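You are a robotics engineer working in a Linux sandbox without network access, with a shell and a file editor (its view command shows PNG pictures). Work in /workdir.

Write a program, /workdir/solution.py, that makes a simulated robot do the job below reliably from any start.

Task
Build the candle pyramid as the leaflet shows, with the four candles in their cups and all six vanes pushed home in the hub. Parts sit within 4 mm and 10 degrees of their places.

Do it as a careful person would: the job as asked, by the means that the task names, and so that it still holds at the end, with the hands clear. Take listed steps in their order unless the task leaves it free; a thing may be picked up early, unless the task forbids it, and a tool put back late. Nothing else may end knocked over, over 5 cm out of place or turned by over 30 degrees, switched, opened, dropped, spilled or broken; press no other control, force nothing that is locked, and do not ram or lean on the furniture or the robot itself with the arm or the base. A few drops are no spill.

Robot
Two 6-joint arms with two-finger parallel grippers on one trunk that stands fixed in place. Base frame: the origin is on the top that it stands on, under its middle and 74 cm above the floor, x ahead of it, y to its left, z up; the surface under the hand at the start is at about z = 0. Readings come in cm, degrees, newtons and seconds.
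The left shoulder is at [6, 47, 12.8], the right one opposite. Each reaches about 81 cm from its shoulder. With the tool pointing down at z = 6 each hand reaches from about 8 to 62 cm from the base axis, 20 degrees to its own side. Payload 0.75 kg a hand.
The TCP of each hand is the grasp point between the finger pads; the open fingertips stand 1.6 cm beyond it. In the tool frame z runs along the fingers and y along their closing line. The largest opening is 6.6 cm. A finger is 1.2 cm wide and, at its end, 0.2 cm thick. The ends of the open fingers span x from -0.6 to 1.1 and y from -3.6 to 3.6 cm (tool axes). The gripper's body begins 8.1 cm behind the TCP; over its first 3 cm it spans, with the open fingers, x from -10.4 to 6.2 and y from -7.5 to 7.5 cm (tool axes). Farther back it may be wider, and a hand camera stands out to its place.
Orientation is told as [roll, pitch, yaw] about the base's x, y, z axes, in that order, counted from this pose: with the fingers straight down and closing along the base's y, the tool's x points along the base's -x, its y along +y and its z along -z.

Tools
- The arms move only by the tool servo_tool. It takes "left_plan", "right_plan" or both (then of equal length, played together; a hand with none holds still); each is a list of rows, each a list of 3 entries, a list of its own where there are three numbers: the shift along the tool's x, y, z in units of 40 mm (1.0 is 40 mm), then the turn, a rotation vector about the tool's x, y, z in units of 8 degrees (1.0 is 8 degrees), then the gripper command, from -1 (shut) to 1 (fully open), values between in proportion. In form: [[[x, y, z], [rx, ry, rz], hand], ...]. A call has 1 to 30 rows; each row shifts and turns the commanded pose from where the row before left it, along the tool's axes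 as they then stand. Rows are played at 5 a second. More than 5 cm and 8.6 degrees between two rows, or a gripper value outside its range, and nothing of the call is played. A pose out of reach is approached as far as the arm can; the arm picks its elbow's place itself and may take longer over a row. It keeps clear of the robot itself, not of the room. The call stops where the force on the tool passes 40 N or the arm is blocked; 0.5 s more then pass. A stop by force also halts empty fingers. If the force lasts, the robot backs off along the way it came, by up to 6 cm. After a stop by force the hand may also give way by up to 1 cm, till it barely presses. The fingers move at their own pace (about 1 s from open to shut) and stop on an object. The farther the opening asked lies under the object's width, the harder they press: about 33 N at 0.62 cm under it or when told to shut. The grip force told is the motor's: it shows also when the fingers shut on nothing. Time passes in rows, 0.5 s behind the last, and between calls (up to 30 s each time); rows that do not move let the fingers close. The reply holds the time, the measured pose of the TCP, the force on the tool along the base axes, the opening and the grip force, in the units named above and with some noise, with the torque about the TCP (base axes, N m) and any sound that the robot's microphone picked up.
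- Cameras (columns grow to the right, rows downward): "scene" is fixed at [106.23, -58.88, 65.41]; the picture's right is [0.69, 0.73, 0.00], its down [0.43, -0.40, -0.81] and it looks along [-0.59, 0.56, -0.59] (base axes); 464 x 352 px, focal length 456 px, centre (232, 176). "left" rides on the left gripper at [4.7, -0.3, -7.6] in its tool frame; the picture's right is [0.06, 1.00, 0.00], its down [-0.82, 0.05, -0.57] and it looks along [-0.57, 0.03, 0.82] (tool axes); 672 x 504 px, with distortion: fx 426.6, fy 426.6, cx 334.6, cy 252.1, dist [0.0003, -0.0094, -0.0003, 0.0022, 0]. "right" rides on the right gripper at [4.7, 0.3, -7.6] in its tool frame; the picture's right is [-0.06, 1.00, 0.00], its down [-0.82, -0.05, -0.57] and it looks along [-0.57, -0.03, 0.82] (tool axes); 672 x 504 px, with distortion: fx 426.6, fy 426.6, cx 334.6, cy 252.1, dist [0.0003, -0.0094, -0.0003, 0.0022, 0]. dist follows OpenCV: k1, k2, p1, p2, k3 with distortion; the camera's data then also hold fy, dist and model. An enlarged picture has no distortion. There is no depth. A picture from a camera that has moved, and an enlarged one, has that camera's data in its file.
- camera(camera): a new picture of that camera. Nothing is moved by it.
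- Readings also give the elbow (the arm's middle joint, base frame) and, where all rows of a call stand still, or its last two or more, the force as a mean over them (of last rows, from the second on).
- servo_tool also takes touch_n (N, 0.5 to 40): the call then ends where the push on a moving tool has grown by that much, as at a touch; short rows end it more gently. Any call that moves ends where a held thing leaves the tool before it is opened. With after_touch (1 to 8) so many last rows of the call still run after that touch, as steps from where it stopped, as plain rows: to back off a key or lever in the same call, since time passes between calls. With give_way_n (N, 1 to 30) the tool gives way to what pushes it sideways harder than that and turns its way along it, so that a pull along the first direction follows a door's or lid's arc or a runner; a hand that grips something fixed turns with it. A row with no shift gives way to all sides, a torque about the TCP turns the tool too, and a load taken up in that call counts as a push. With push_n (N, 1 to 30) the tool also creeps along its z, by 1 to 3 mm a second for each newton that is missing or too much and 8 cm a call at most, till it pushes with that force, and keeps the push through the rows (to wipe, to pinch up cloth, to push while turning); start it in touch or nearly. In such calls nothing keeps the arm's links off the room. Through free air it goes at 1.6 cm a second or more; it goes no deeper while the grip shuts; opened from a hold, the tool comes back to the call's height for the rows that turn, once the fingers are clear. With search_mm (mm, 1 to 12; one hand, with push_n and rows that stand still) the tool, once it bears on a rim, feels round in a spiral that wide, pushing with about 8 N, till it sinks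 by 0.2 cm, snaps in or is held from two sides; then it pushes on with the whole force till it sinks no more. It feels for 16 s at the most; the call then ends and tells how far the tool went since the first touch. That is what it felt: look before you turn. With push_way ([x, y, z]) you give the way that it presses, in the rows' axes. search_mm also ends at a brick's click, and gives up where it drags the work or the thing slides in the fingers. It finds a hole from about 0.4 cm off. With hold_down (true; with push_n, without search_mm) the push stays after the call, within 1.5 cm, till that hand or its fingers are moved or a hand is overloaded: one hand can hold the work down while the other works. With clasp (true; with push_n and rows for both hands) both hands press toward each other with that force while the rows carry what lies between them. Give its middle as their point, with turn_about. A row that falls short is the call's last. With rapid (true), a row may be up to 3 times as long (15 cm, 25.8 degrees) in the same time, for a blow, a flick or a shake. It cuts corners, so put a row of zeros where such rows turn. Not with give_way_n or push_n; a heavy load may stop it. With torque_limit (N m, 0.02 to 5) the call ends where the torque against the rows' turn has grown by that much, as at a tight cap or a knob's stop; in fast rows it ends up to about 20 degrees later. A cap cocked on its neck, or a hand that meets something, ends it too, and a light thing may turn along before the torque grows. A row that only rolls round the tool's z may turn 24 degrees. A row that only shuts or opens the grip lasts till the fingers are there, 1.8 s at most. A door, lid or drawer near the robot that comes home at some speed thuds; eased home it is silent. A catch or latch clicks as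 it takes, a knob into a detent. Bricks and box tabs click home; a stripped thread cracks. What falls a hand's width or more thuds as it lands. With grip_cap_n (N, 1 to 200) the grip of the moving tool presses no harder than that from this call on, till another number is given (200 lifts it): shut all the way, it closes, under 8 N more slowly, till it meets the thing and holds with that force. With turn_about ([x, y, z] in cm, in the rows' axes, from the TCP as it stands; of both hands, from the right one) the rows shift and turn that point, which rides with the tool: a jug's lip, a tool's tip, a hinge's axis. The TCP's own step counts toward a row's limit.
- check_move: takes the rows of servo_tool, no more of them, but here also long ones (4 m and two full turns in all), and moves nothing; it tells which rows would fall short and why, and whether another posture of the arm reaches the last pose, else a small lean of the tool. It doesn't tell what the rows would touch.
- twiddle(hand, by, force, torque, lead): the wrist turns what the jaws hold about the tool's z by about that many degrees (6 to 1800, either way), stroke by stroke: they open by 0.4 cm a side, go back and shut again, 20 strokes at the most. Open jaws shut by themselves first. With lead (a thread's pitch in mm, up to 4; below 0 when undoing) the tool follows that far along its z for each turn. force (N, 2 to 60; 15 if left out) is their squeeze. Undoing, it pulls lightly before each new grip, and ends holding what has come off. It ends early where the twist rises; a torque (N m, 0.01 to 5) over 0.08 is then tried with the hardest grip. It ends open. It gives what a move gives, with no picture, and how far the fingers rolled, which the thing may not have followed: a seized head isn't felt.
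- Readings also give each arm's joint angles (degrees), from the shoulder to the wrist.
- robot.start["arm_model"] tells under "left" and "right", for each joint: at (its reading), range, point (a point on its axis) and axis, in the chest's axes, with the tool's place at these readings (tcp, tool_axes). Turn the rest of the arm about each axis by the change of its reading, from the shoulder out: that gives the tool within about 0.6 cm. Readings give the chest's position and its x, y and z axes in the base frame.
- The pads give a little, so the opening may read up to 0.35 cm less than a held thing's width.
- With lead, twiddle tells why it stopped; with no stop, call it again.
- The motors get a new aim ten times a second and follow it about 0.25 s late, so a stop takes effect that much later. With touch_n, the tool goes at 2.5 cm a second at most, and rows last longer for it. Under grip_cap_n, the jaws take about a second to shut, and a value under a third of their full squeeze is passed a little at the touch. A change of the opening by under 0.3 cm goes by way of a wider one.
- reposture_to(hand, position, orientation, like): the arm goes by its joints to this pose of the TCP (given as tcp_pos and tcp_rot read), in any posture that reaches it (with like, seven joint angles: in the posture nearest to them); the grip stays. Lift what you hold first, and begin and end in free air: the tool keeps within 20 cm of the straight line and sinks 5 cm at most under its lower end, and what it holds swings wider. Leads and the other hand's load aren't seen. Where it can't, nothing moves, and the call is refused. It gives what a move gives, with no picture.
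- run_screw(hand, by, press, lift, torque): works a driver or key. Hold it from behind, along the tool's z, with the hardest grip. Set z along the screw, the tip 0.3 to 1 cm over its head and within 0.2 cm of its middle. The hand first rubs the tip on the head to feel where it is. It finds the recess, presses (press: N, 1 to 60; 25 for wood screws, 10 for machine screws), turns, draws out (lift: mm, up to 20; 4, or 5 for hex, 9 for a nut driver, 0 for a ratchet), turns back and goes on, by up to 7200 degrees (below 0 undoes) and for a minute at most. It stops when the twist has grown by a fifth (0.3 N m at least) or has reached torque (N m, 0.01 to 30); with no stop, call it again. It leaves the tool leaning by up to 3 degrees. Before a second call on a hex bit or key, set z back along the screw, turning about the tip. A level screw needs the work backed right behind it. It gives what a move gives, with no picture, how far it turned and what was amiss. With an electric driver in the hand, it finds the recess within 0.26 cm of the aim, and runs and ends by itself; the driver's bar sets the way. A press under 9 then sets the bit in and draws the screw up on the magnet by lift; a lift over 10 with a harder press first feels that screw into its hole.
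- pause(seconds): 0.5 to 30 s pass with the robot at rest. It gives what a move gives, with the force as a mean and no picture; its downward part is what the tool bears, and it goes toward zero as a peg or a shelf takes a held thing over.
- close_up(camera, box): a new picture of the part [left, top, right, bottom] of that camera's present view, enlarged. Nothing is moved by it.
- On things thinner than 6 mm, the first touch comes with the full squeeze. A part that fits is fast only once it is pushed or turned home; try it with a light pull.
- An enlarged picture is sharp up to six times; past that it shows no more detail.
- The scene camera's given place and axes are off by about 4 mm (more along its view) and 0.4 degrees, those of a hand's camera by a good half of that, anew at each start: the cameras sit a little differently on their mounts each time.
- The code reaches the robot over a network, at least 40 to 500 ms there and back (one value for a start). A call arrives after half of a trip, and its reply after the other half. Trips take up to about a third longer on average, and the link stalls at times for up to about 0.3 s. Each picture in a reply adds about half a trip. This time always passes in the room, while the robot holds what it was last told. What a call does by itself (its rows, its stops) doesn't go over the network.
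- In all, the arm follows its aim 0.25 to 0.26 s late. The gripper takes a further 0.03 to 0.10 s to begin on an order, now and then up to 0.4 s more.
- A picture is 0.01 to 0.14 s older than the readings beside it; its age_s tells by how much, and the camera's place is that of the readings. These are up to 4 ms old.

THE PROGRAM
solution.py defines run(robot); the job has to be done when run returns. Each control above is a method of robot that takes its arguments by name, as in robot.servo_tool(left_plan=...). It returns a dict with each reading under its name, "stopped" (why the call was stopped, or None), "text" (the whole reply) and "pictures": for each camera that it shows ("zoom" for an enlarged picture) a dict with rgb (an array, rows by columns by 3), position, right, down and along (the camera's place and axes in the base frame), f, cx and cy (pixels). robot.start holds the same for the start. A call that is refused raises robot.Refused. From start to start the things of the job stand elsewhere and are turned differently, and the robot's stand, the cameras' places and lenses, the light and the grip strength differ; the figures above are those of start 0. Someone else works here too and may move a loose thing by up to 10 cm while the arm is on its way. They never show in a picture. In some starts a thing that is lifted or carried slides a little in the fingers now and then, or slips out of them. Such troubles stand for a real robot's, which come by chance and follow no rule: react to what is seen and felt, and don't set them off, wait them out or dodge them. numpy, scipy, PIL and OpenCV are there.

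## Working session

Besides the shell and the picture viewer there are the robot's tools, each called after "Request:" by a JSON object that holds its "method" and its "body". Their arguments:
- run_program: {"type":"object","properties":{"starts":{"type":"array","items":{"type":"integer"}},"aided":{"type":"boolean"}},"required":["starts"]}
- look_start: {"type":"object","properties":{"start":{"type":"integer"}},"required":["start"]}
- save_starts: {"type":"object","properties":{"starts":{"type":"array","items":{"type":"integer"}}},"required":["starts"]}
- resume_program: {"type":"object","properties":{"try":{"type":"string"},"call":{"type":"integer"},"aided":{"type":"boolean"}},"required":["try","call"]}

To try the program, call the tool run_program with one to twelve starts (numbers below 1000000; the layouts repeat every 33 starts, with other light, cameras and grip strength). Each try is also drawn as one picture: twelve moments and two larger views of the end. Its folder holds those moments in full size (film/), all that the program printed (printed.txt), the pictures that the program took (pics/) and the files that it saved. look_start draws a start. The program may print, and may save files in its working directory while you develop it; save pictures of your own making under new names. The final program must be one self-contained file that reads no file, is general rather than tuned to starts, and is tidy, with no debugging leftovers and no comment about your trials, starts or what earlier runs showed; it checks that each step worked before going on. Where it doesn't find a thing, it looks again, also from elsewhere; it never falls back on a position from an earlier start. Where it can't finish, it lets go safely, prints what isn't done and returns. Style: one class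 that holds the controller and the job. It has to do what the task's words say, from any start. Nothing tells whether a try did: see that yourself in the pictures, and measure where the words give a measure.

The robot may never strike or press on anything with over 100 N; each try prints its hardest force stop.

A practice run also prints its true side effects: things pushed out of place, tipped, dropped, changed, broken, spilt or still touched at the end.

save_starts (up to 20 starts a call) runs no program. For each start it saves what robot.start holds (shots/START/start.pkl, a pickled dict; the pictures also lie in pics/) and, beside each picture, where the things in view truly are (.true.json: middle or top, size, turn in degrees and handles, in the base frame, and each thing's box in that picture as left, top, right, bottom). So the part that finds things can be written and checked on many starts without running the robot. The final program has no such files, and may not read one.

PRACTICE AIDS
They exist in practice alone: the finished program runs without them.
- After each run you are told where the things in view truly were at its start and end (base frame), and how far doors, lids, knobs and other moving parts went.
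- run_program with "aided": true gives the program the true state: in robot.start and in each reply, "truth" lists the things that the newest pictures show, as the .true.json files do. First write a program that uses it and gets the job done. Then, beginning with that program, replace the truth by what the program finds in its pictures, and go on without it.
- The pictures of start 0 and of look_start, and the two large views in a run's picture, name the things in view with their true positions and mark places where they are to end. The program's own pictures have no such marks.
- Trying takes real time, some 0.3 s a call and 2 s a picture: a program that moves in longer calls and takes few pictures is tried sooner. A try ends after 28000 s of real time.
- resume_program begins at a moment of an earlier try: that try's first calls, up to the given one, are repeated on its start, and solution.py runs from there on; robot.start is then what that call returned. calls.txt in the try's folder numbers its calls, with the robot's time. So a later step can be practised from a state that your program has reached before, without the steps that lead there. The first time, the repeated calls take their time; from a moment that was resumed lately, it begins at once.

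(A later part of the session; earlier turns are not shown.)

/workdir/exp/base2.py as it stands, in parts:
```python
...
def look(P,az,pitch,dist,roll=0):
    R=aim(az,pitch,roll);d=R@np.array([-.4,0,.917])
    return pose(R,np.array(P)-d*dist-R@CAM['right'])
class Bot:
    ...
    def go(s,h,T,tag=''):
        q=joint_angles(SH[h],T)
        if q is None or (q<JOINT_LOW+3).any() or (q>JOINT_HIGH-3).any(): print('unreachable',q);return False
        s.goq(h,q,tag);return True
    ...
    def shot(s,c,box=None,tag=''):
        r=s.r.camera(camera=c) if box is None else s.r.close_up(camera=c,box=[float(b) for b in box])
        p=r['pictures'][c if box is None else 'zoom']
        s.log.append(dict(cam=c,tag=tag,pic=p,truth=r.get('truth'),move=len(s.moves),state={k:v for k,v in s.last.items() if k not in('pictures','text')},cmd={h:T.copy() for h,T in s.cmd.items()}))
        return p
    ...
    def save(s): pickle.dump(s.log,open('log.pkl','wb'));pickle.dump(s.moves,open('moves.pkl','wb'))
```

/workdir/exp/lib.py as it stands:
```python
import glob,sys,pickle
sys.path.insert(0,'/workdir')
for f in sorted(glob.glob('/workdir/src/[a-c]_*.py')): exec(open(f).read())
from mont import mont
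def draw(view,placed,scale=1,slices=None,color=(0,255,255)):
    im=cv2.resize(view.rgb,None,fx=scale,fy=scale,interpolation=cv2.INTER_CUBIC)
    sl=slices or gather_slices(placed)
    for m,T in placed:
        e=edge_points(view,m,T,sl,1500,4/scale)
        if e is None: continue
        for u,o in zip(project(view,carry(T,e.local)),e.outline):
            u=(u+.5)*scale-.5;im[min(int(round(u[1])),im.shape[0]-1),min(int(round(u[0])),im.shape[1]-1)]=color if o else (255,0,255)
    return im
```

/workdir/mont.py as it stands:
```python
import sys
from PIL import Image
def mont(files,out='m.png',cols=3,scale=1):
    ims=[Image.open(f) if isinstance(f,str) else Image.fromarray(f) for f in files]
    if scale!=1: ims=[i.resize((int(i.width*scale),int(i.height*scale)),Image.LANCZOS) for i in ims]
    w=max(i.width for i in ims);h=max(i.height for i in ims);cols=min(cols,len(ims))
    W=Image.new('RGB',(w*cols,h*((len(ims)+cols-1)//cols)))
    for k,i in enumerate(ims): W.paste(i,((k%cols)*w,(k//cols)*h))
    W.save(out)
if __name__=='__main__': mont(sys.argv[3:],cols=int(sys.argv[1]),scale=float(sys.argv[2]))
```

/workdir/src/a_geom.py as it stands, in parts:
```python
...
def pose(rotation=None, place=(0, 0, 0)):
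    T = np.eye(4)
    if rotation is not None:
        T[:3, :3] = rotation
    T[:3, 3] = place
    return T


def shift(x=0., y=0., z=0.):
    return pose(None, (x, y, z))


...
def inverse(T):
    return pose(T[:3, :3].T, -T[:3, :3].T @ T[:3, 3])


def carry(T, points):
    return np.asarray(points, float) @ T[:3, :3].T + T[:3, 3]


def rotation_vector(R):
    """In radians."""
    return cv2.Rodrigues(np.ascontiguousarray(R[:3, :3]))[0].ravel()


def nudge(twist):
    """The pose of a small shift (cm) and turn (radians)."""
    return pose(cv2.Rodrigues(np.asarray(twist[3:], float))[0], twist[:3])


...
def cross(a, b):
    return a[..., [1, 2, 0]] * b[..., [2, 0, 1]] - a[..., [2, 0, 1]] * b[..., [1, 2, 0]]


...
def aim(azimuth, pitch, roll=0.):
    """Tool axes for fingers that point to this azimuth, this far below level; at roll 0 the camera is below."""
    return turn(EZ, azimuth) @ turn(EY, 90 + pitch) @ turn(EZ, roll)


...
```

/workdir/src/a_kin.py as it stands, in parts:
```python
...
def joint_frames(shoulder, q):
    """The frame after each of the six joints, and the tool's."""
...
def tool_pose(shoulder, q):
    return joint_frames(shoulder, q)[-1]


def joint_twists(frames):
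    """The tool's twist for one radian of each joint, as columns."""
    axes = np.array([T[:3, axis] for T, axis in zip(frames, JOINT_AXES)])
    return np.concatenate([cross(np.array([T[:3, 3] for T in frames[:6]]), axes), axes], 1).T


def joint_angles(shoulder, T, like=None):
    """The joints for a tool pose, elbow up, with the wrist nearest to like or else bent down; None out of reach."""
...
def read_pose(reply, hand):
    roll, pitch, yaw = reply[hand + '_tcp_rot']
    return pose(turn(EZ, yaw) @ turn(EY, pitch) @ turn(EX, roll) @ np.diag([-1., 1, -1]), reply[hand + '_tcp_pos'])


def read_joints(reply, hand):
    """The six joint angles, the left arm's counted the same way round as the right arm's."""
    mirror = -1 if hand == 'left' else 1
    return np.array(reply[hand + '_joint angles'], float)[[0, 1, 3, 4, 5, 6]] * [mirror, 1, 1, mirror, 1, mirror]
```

View /workdir/m.png

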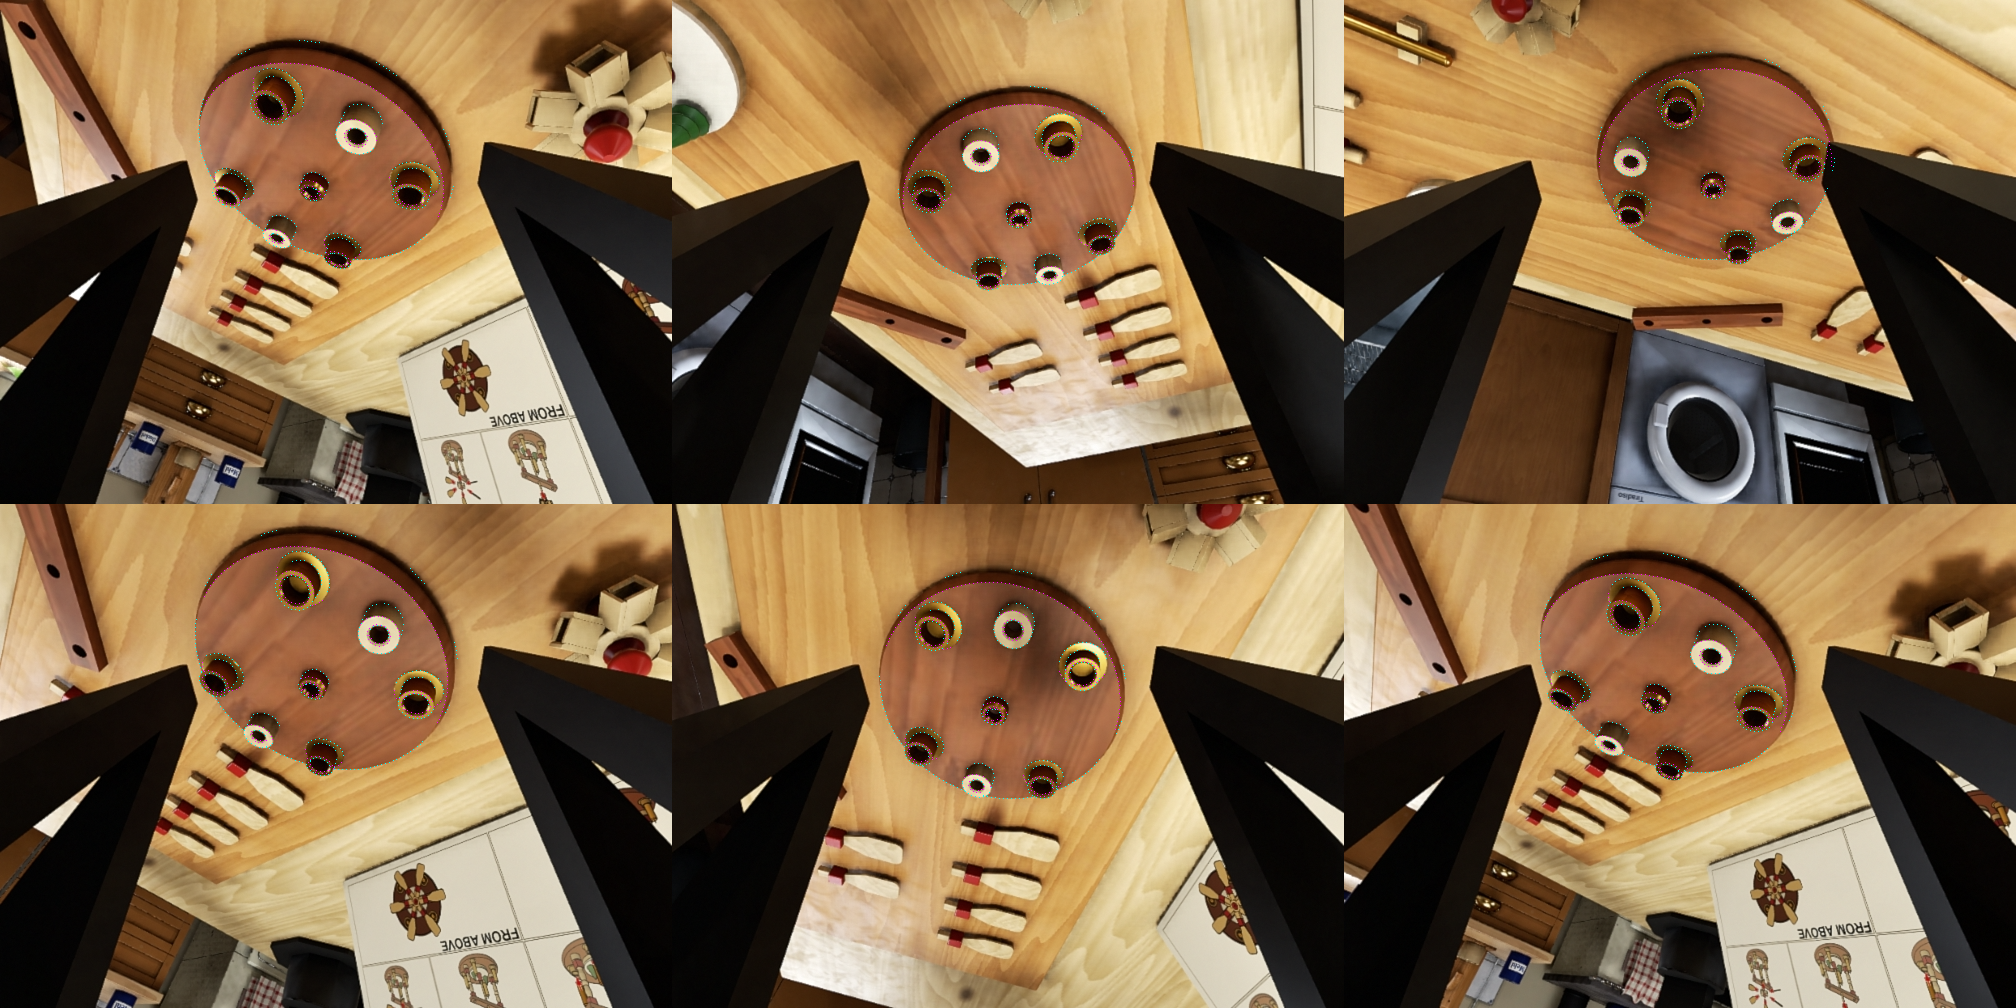

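```bash
cd /workdir/exp; cat > an8c.py <<'E'
from lib import *
from scipy.optimize import least_squares
np.set_printoptions(precision=2,suppress=True,linewidth=200)
SH={'left':np.array([6,47,12.8]),'right':np.array([6,-47,12.8])}
C=pickle.load(open('cal.pkl','rb'))
def grav(fr):
    # gravity torque per joint, N m
    masses=[(1,(2.,0,21.),.8),(2,(0,0,10.),.32),(3,(0,0,-5.),.41),(4,(0,0,4.),.12),(5,(-.5,0,7.),.6)]
    J=joint_twists(fr);tau=np.zeros(6)
    for k,c,m in masses:
        p=carry(fr[k],c);f=np.array([0,0,-9.81*m]);w=np.r_[f,np.cross(p,f)]
        tau[:k+1]+=(w@J)[:k+1]/100
    return tau
def model(o,x,use):
    h=o['cam'];T=read_pose(o['state'],h);q=joint_angles(SH[h],T,read_joints(o['state'],h))
    mount=inverse(T)@o['told'];fr=joint_frames(SH[h],q);tau=grav(fr)
    qc=joint_angles(SH[h],o['cmd'][h],q)
    dq=x['off']+x['sag']*tau+x['back']*np.tanh(tau/.1)+x['gain']*(q-np.array([45,0,100,0,50,0]))/50+x['err']*(q-qc)
    Tt=shift(*SH[h])@nudge(x['base']*[1,1,1,.01745,.01745,.01745])@shift(*-SH[h])@tool_pose(SH[h],q+dq)
    return Tt@mount@nudge(x['mount']*[1,1,1,.01745,.01745,.01745])
sig=dict(off=3,mount=np.array([.15,.15,.15,.25,.25,.25]),foot=np.array([.04,.04,.02,.02,.02,.4]),sag=2,back=1,gain=1,base=np.array([1,1,1,1,1,1]),err=1)
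for use in (['off'],['off','sag'],['off','sag','base'],['off','sag','gain'],['off','sag','back'],['off','sag','err'],['off','sag','back','gain','base']):
  print('==',use)
  use=use+['mount','foot']
  for run in (0,5,10):
    O=[o for o in C if o['run']==run and o['cam']=='right' and (o['tag']=='pose' or o['i'] in(24,30,36))]
    def unpack(z):
        x={k:np.zeros(6) for k in sig}
        for i,k in enumerate(use): x[k]=z[6*i:6*i+6]*sig[k]
        return x
    def res(z,show=False):
        x=unpack(z);r=[];e=[]
        for o in O:
            F=o['F']@nudge(x['foot']*[1,1,1,.01745,.01745,.01745])
            U=inverse(model(o,x,use))@F;D=U@inverse(o['U']);tw=np.r_[D[:3,3],rotation_vector(D)]
            S=np.linalg.inv(o['H'])*2+np.diag([.02,.02,.04,.0007,.0007,.0007])**2
            r.append(np.linalg.solve(np.linalg.cholesky(S),tw));e.append(np.r_[U[:3,3]-o['U'][:3,3],np.degrees(tw[3:])])
        if show: return np.sqrt((np.array(e)**2).mean(0))
        return np.r_[np.concatenate(r),z]
    s=least_squares(res,np.zeros(6*len(use)),max_nfev=6);x=unpack(s.x)
    print(run,round(2*s.cost),'rms',res(s.x,True),' '.join(f'{k}{x[k]}' for k in use if k!='foot'))
E
time python3 an8c.py
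```

```text
== ['off']
0 131 rms [0.02 0.04 0.05 0.24 0.13 0.09] off[-0.02 -0.01 -0.2  -1.11  2.15  2.11] mount[ 0.02  0.1   0.34 -0.14  0.09  0.08]
5 42 rms [0.02 0.03 0.06 0.11 0.17 0.12] off[-0.91 -0.12 -0.35  2.56  0.73  1.47] mount[-0.03 -0.02 -0.38 -0.05  0.09  0.08]
10 87 rms [0.02 0.03 0.04 0.17 0.16 0.16] off[ 1.71  0.3  -0.63 -3.62 -1.1   6.24] mount[ 0.18 -0.1   0.81 -0.03 -0.03 -0.01]
== ['off', 'sag']
0 69 rms [0.02 0.02 0.04 0.27 0.16 0.11] off[-0.02  0.99 -0.68 -1.14  2.32  2.  ] sag[-0.   -0.09 -0.01 -0.43 -0.46 -0.37] mount[-0.01  0.1   0.34 -0.18  0.13  0.12]
5 37 rms [0.02 0.03 0.06 0.1  0.17 0.11] off[-0.93 -0.3  -0.4   2.59  0.74  1.44] sag[-0.    0.01  0.05  0.27 -0.22 -0.22] mount[-0.03 -0.04 -0.36 -0.07  0.07  0.07]
10 82 rms [0.02 0.03 0.04 0.17 0.16 0.15] off[ 1.69  0.12 -0.23 -3.59 -1.07  6.24] sag[ 0.    0.01 -0.08  0.15 -0.28  0.69] mount[ 0.19 -0.11  0.83 -0.04 -0.04 -0.02]
== ['off', 'sag', 'base']
0 26 rms [0.02 0.02 0.02 0.07 0.1  0.05] off[ 0.05 -0.21 -0.29 -1.15  2.39  1.76] sag[ 0.   -0.04 -0.02 -0.42 -0.38 -0.12] base[ 0.38  0.21  0.1  -0.31  0.67  0.  ] mount[ 0.01  0.08  0.24 -0.3   0.03  0.03]
5 27 rms [0.02 0.02 0.06 0.08 0.14 0.09] off[-0.83  0.07 -0.47  2.55  0.63  1.08] sag[-0.   -0.    0.04  0.31  0.15 -0.18] base[-0.06 -0.15  0.08  0.36  0.11 -0.09] mount[-0.06 -0.07 -0.25 -0.02  0.04  0.06]
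10 53 rms [0.02 0.02 0.04 0.13 0.12 0.08] off[ 1.16 -1.19 -0.6  -3.65 -0.74  5.98] sag[-0.    0.02 -0.04 -1.26 -0.79  0.02] base[-0.3   0.36 -0.65 -0.64  0.85  0.13] mount[ 0.15  0.12  0.55  0.09 -0.04 -0.01]
== ['off', 'sag', 'gain']
0 49 rms [0.02 0.02 0.03 0.24 0.17 0.1 ] off[-0.02  1.18 -1.85 -1.12  2.37  2.  ] sag[ 0.   -0.06  0.22 -0.34 -0.31 -0.82] gain[-0.31  0.08  0.21  0.01  0.12 -0.01] mount[-0.01  0.17  0.2  -0.17  0.12  0.1 ]
5 35 rms [0.02 0.02 0.06 0.1  0.17 0.12] off[-0.95 -0.5  -0.16  2.57  0.83  1.45] sag[-0.   -0.01  0.04 -0.08 -0.27 -0.18] gain[ 0.28  0.27  0.12 -0.08  0.04  0.  ] mount[-0.02 -0.1  -0.23 -0.08  0.08  0.08]
10 65 rms [0.02 0.03 0.04 0.17 0.18 0.12] off[ 1.74  1.51 -1.24 -3.57 -1.4   6.27] sag[ 0.   -0.15  0.13  1.75 -0.18 -0.04] gain[-0.7   0.19 -0.27  0.41  0.   -0.  ] mount[ 0.19  0.02  0.54 -0.04 -0.06 -0.03]
== ['off', 'sag', 'back']
0 63 rms [0.02 0.02 0.04 0.29 0.18 0.11] off[-0.02  0.92 -1.08 -1.13  2.38  2.03] sag[ 0.   -0.09  0.12  0.14  0.29 -0.08] back[-0.    0.1  -0.12 -0.11 -0.21 -0.2 ] mount[-0.01  0.11  0.33 -0.16  0.13  0.11]
5 36 rms [0.02 0.03 0.06 0.1  0.17 0.11] off[-0.94 -0.31 -0.13  2.6   0.64  1.43] sag[-0.    0.01 -0.01 -0.15 -0.49 -0.06] back[-0.   -0.03 -0.01  0.08  0.15 -0.16] mount[-0.02 -0.05 -0.34 -0.07  0.07  0.07]
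10 81 rms [0.02 0.03 0.04 0.17 0.16 0.14] off[ 1.69  0.08 -0.06 -3.58 -1.16  6.24] sag[-0.    0.01 -0.12  0.07 -0.53  0.14] back[ 0.    0.01 -0.01  0.02  0.14  0.36] mount[ 0.19 -0.11  0.83 -0.03 -0.04 -0.02]
== ['off', 'sag', 'err']
0 62 rms [0.02 0.02 0.04 0.27 0.16 0.11] off[-0.01  0.97 -0.77 -1.16  2.34  2.04] sag[-0.   -0.09  0.   -0.52 -0.33 -0.34] err[ 0.02  0.01 -0.02  0.03  0.01  0.07] mount[-0.01  0.1   0.34 -0.17  0.14  0.11]
5 37 rms [0.02 0.03 0.06 0.1  0.17 0.1 ] off[-0.93 -0.31 -0.37  2.6   0.74  1.45] sag[ 0.    0.01  0.05  0.28 -0.26 -0.17] err[-0.   -0.    0.01 -0.    0.    0.05] mount[-0.02 -0.04 -0.35 -0.07  0.06  0.07]
10 81 rms [0.02 0.03 0.04 0.17 0.16 0.15] off[ 1.69  0.13 -0.22 -3.59 -1.08  6.25] sag[-0.    0.01 -0.08  0.1  -0.32  0.68] err[ 0.01 -0.    0.    0.01  0.01 -0.08] mount[ 0.19 -0.1   0.83 -0.03 -0.05 -0.03]
== ['off', 'sag', 'back', 'gain', 'base']
0 24 rms [0.02 0.01 0.02 0.08 0.11 0.05] off[ 0.03  0.16 -0.71 -1.15  2.34  1.73] sag[-0.   -0.1   0.13 -0.35  0.36 -0.03] back[ 0.    0.02 -0.08  0.01 -0.15 -0.11] gain[-0.09  0.27  0.01  0.01  0.09 -0.01] base[ 0.36  0.22  0.1  -0.25  0.63  0.01] mount[ 0.01  0.09  0.22 -0.3   0.03  0.04]
5 25 rms [0.02 0.02 0.06 0.08 0.14 0.08] off[-0.83 -0.44 -0.37  2.55  0.72  1.1 ] sag[ 0.    0.03  0.04 -0.53 -0.18 -0.03] back[-0.   -0.05 -0.04  0.06  0.08 -0.11] gain[ 0.16  0.14  0.21 -0.09  0.08 -0.  ] base[-0.05 -0.18  0.07  0.18  0.25 -0.09] mount[-0.05 -0.08 -0.19 -0.02  0.04  0.06]
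10 47 rms [0.02 0.02 0.04 0.14 0.12 0.08] off[ 1.16  0.31 -1.25 -3.64 -1.11  5.94] sag[-0.   -0.06  0.12  0.02 -0.27 -0.02] back[ 0.    0.04 -0.13  0.03 -0.   -0.01] gain[-0.54  0.1  -0.12  0.2   0.06 -0.02] base[-0.38  0.33 -0.49 -0.17  0.5   0.13] mount[ 0.15  0.16  0.43  0.09 -0.06 -0.01]
real	2m9.327s
user	2m9.982s
sys	0m0.189s
```

```bash
cd /workdir/exp; cat > an8d.py <<'E'
from lib import *
ims=[]
for run in (0,5,10):
    L=pickle.load(open(f'/workdir/runs/008_start{run}/log.pkl','rb'))
    F=[l for l in L if l['tag']=='finger']
    ims.append(F[1]['pic']['rgb'])
    print(F[1]['pic']['f'],F[1]['pic']['cx'],F[1]['pic']['cy'],F[1]['pic']['dist'],[l['state']['right_finger_gap'] for l in F[::3]])
L=pickle.load(open(f'/workdir/runs/008_start0/log.pkl','rb'))
F=[l for l in L if l['tag']=='finger']
ims+=[F[i]['pic']['rgb'] for i in (4,7,10)]
mont(ims,'../m.png',3,.8)
mont([F[i]['pic']['rgb'] for i in (0,3,6,9,12,2)],'../m2.png',3)
E
python3 an8d.py
```

```text
426.6 334.6 252.1 [ 0.0003 -0.0094 -0.0003  0.0022  0.    ] [6.6, 3.3, 1.67, 0.0, 1.61]
426.6 334.6 252.1 [ 0.0003 -0.0094 -0.0003  0.0022  0.    ] [6.59, 3.3, 1.71, 0.0, 1.6]
426.6 334.6 252.1 [ 0.0003 -0.0094 -0.0003  0.0022  0.    ] [6.59, 3.27, 1.68, 0.0, 1.6]
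```

View /workdir/m.png

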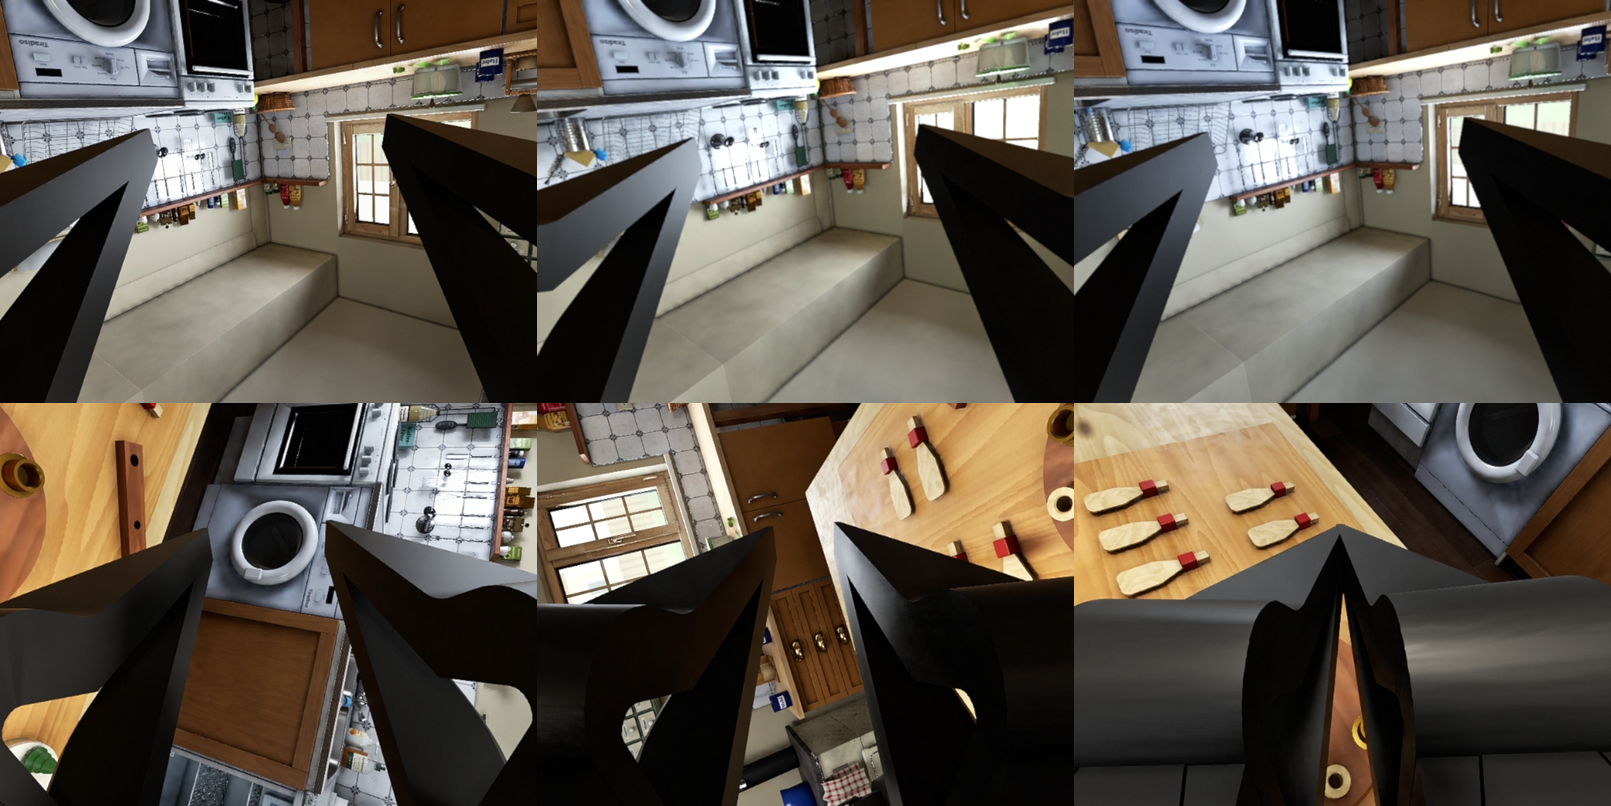

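View /workdir/m2.png

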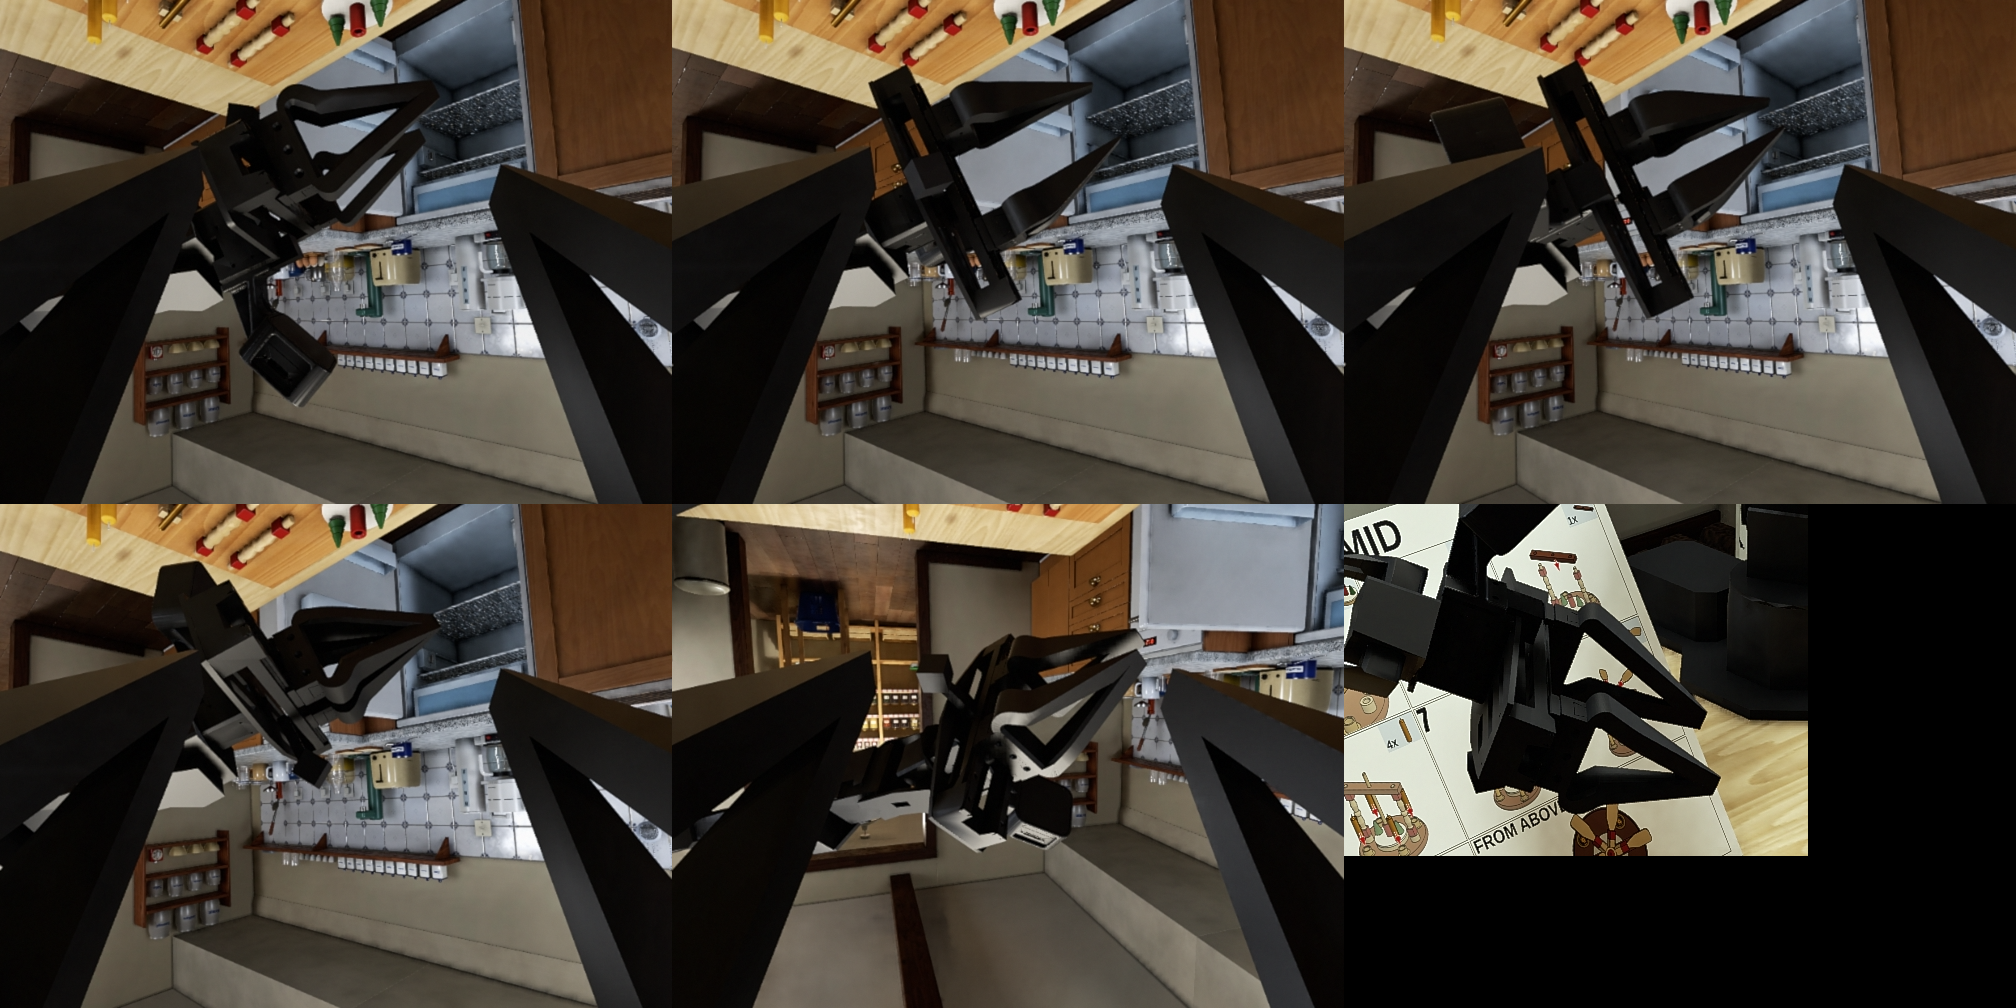

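```bash
cd /workdir/exp
cat > an8e.py <<'E'
from lib import *
np.set_printoptions(precision=2,suppress=True,linewidth=200)
SH={'left':np.array([6,47,12.8]),'right':np.array([6,-47,12.8])}
def grav(fr):
    masses=[(1,(2.,0,21.),.8),(2,(0,0,10.),.32),(3,(0,0,-5.),.41),(4,(0,0,4.),.12),(5,(-.5,0,7.),.6)]
    J=joint_twists(fr);tau=np.zeros(6)
    for k,c,m in masses:
        p=carry(fr[k],c);f=np.array([0,0,-9.81*m]);w=np.r_[f,np.cross(p,f)]
        tau[:k+1]+=(w@J)[:k+1]/100
    return tau
for run in (0,5,10):
    M=pickle.load(open(f'../runs/008_start{run}/moves.pkl','rb'))
    E=[];Tq=[];rows=[]
    for m in M:
        h=m['h'];q=m['qs'][-1];st=m['state'];T=read_pose(st,h)
        qm=joint_angles(SH[h],T,q);fr=joint_frames(SH[h],qm);J=joint_twists(fr)
        f=np.array(st[h+'_contact_force']);w=np.r_[f,np.cross(T[:3,3],f)+100*np.array(st[h+'_moment'])]
        if m['tag'] in('sweep','rand'): E.append(qm-q);Tq.append(w@J/100)
        if m['tag']=='pose' and len(m['qs'])>1 and h=='right' and np.abs(qm-q).max()<4: rows.append((qm-q,np.sign(m['qs'][-1]-m['qs'][-2]),grav(fr),m['qs'][-1]-m['qs'][-2]))
    E=np.array(E);Tq=np.array(Tq)
    print(run,'kp',np.array([np.polyfit(np.radians(E[:,j]),Tq[:,j],1)[0] for j in range(6)]),'zero',np.array([np.polyfit(Tq[:,j],E[:,j],1)[1] for j in range(6)]),'corr',np.array([np.corrcoef(E[:,j],Tq[:,j])[0,1] for j in range(6)]))
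    e,d,g,v=[np.array(c) for c in zip(*rows)]
    for j in range(6):
        A=np.c_[np.ones(len(e)),d[:,j],g[:,j],v[:,j]];x=np.linalg.lstsq(A,e[:,j],rcond=None)[0]
        print('  j',j,'c,w,g,v',x,'res',round((A@x-e[:,j]).std(),2),'g range',g[:,j].min().round(1),g[:,j].max().round(1))
E
python3 an8e.py
```

```text
0 kp [  5.75 120.15 169.01   4.35  41.97   1.5 ] zero [-0.04  0.97  0.2  -0.02  0.13 -0.08] corr [0.07 0.8  0.83 0.41 0.4  0.22]
  j 0 c,w,g,v [-0.05 -0.24  0.    0.1 ] res 0.08 g range 0.0 0.0
  j 1 c,w,g,v [ 0.2  -0.79  0.14 -0.02] res 0.23 g range 4.7 8.3
  j 2 c,w,g,v [-3.67 -0.46  1.13 -0.01] res 0.47 g range 3.1 3.6
  j 3 c,w,g,v [-0.06 -0.1   1.45 -0.06] res 0.14 g range -0.3 0.1
  j 4 c,w,g,v [ 0.13 -0.13 -0.42 -0.03] res 0.29 g range -0.0 0.2
  j 5 c,w,g,v [-0.01 -0.27 -0.79 -0.  ] res 0.22 g range -0.0 0.0
5 kp [ 25.26 110.75 182.25   2.14  65.1    0.86] zero [-0.11  0.67  0.6   0.06  0.08 -0.11] corr [0.23 0.81 0.81 0.13 0.59 0.1 ]
  j 0 c,w,g,v [-0.11 -0.15  0.    0.07] res 0.09 g range 0.0 0.0
  j 1 c,w,g,v [ 1.16 -0.75  0.01  0.03] res 0.31 g range 5.7 8.3
  j 2 c,w,g,v [-4.05 -0.43  1.21  0.01] res 0.35 g range 3.2 3.6
  j 3 c,w,g,v [ 0.04 -0.04  1.74 -0.07] res 0.15 g range -0.2 0.1
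  j 4 c,w,g,v [ 0.28 -0.04 -0.29 -0.03] res 0.25 g range 0.0 0.3
  j 5 c,w,g,v [-0.11 -0.27  8.22  0.  ] res 0.17 g range -0.0 0.0
10 kp [  2.1   96.39 175.86   7.04  42.31   2.93] zero [-0.02  0.73  0.3   0.06  0.42 -0.09] corr [0.02 0.76 0.78 0.33 0.36 0.31]
  j 0 c,w,g,v [-0.   -0.13  0.    0.  ] res 0.11 g range 0.0 0.0
  j 1 c,w,g,v [-0.16 -0.86  0.19  0.06] res 0.19 g range 5.8 8.5
  j 2 c,w,g,v [-2.05 -0.45  0.65  0.04] res 0.28 g range 3.2 3.7
  j 3 c,w,g,v [-0.03 -0.08  1.6  -0.08] res 0.18 g range -0.2 0.1
  j 4 c,w,g,v [ 0.08 -0.15  1.01  0.02] res 0.25 g range 0.0 0.3
  j 5 c,w,g,v [ 0.17  0.12 20.41 -0.07] res 0.25 g range -0.0 0.0
```

```bash
cd /workdir/exp; cat > an8f.py <<'E'
from lib import *
L=pickle.load(open(f'/workdir/runs/008_start0/log.pkl','rb'))
F=[l for l in L if l['tag']=='finger']
def g(a): return (255*(a/255.)**.5).astype(np.uint8)
ims=[cv2.resize(g(F[i]['pic']['rgb'][40:420,150:500]),None,fx=1.8,fy=1.8,interpolation=cv2.INTER_CUBIC) for i in (0,3,12)]
ims+=[cv2.resize(g(F[i]['pic']['rgb']),None,fx=1.35,fy=1.35) for i in (2,5,11)]
mont(ims,'../m.png',3)
E
python3 an8f.py
```

```text
(no output)
```

View /workdir/m.png

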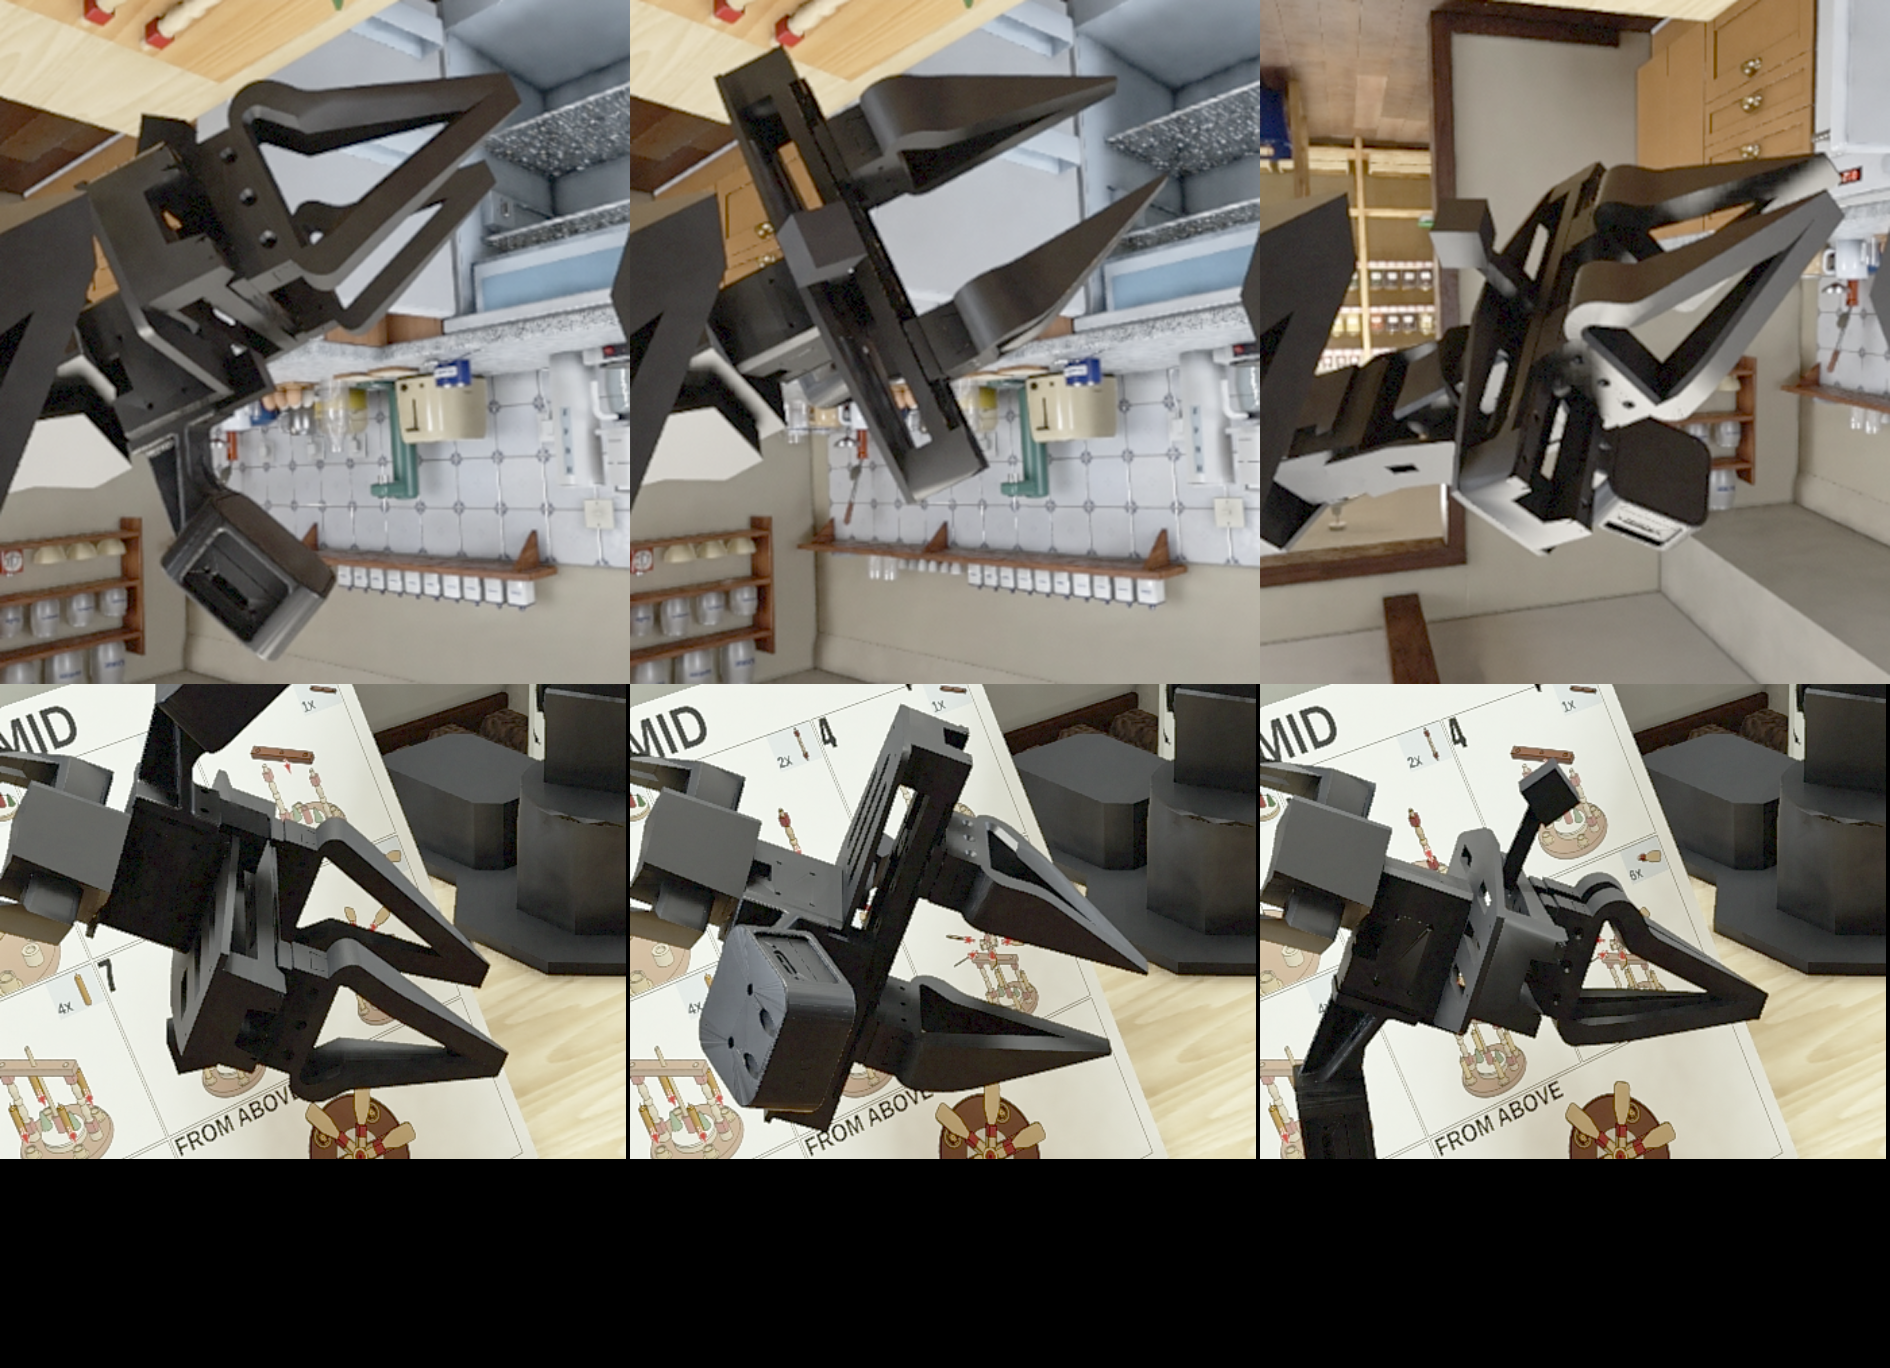

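```bash
cd /workdir; cat > exp/e4.py <<'E'
def run(robot):
    b=Bot(robot)
    F=np.array([t['centre'] for t in robot.start['truth'] if 'foot' in t['name']][0])
    for h,s in(('left',1),('right',-1)):
        T=b.cmd[h].copy();T[2,3]=32;b.go(h,T)
        b.go(h,pose(aim(-20*s,80),[28,36*s,30]))
    p=b.shot('scene',tag='full')
    G=np.array([(x,y,z) for x in np.arange(30,77,3) for y in np.arange(-50,46,3) for z in(0,6)])-p['position']
    u=p['cx']+p['f']*(G@p['right'])/(G@p['along']);v=p['cy']+p['f']*(G@p['down'])/(G@p['along'])
    for i in range(4):
        for j in range(4):
            if ((u>116*i)&(u<116*i+116)&(v>88*j)&(v<88*j+88)).sum()>3: b.shot('scene',[116*i,88*j,116*i+116,88*j+88],f'tile{i}{j}')
    for h,s in(('left',1),('right',-1)):
        b.shot(h,tag='park')
        b.go(h,look([52,22*s,2],-10*s,55,38));b.shot(h,tag='side')
        b.go(h,look(F,-45*s,50,33));b.shot(h,tag='foot')
        b.go(h,pose(aim(-20*s,80),[28,36*s,30]))
    b.save()
E
cat src/a_geom.py src/a_kin.py exp/base2.py exp/e4.py > solution.py; df -h /workdir | tail -1
```

```text
/dev/vda        252G  2.1G   80G   3% /
```

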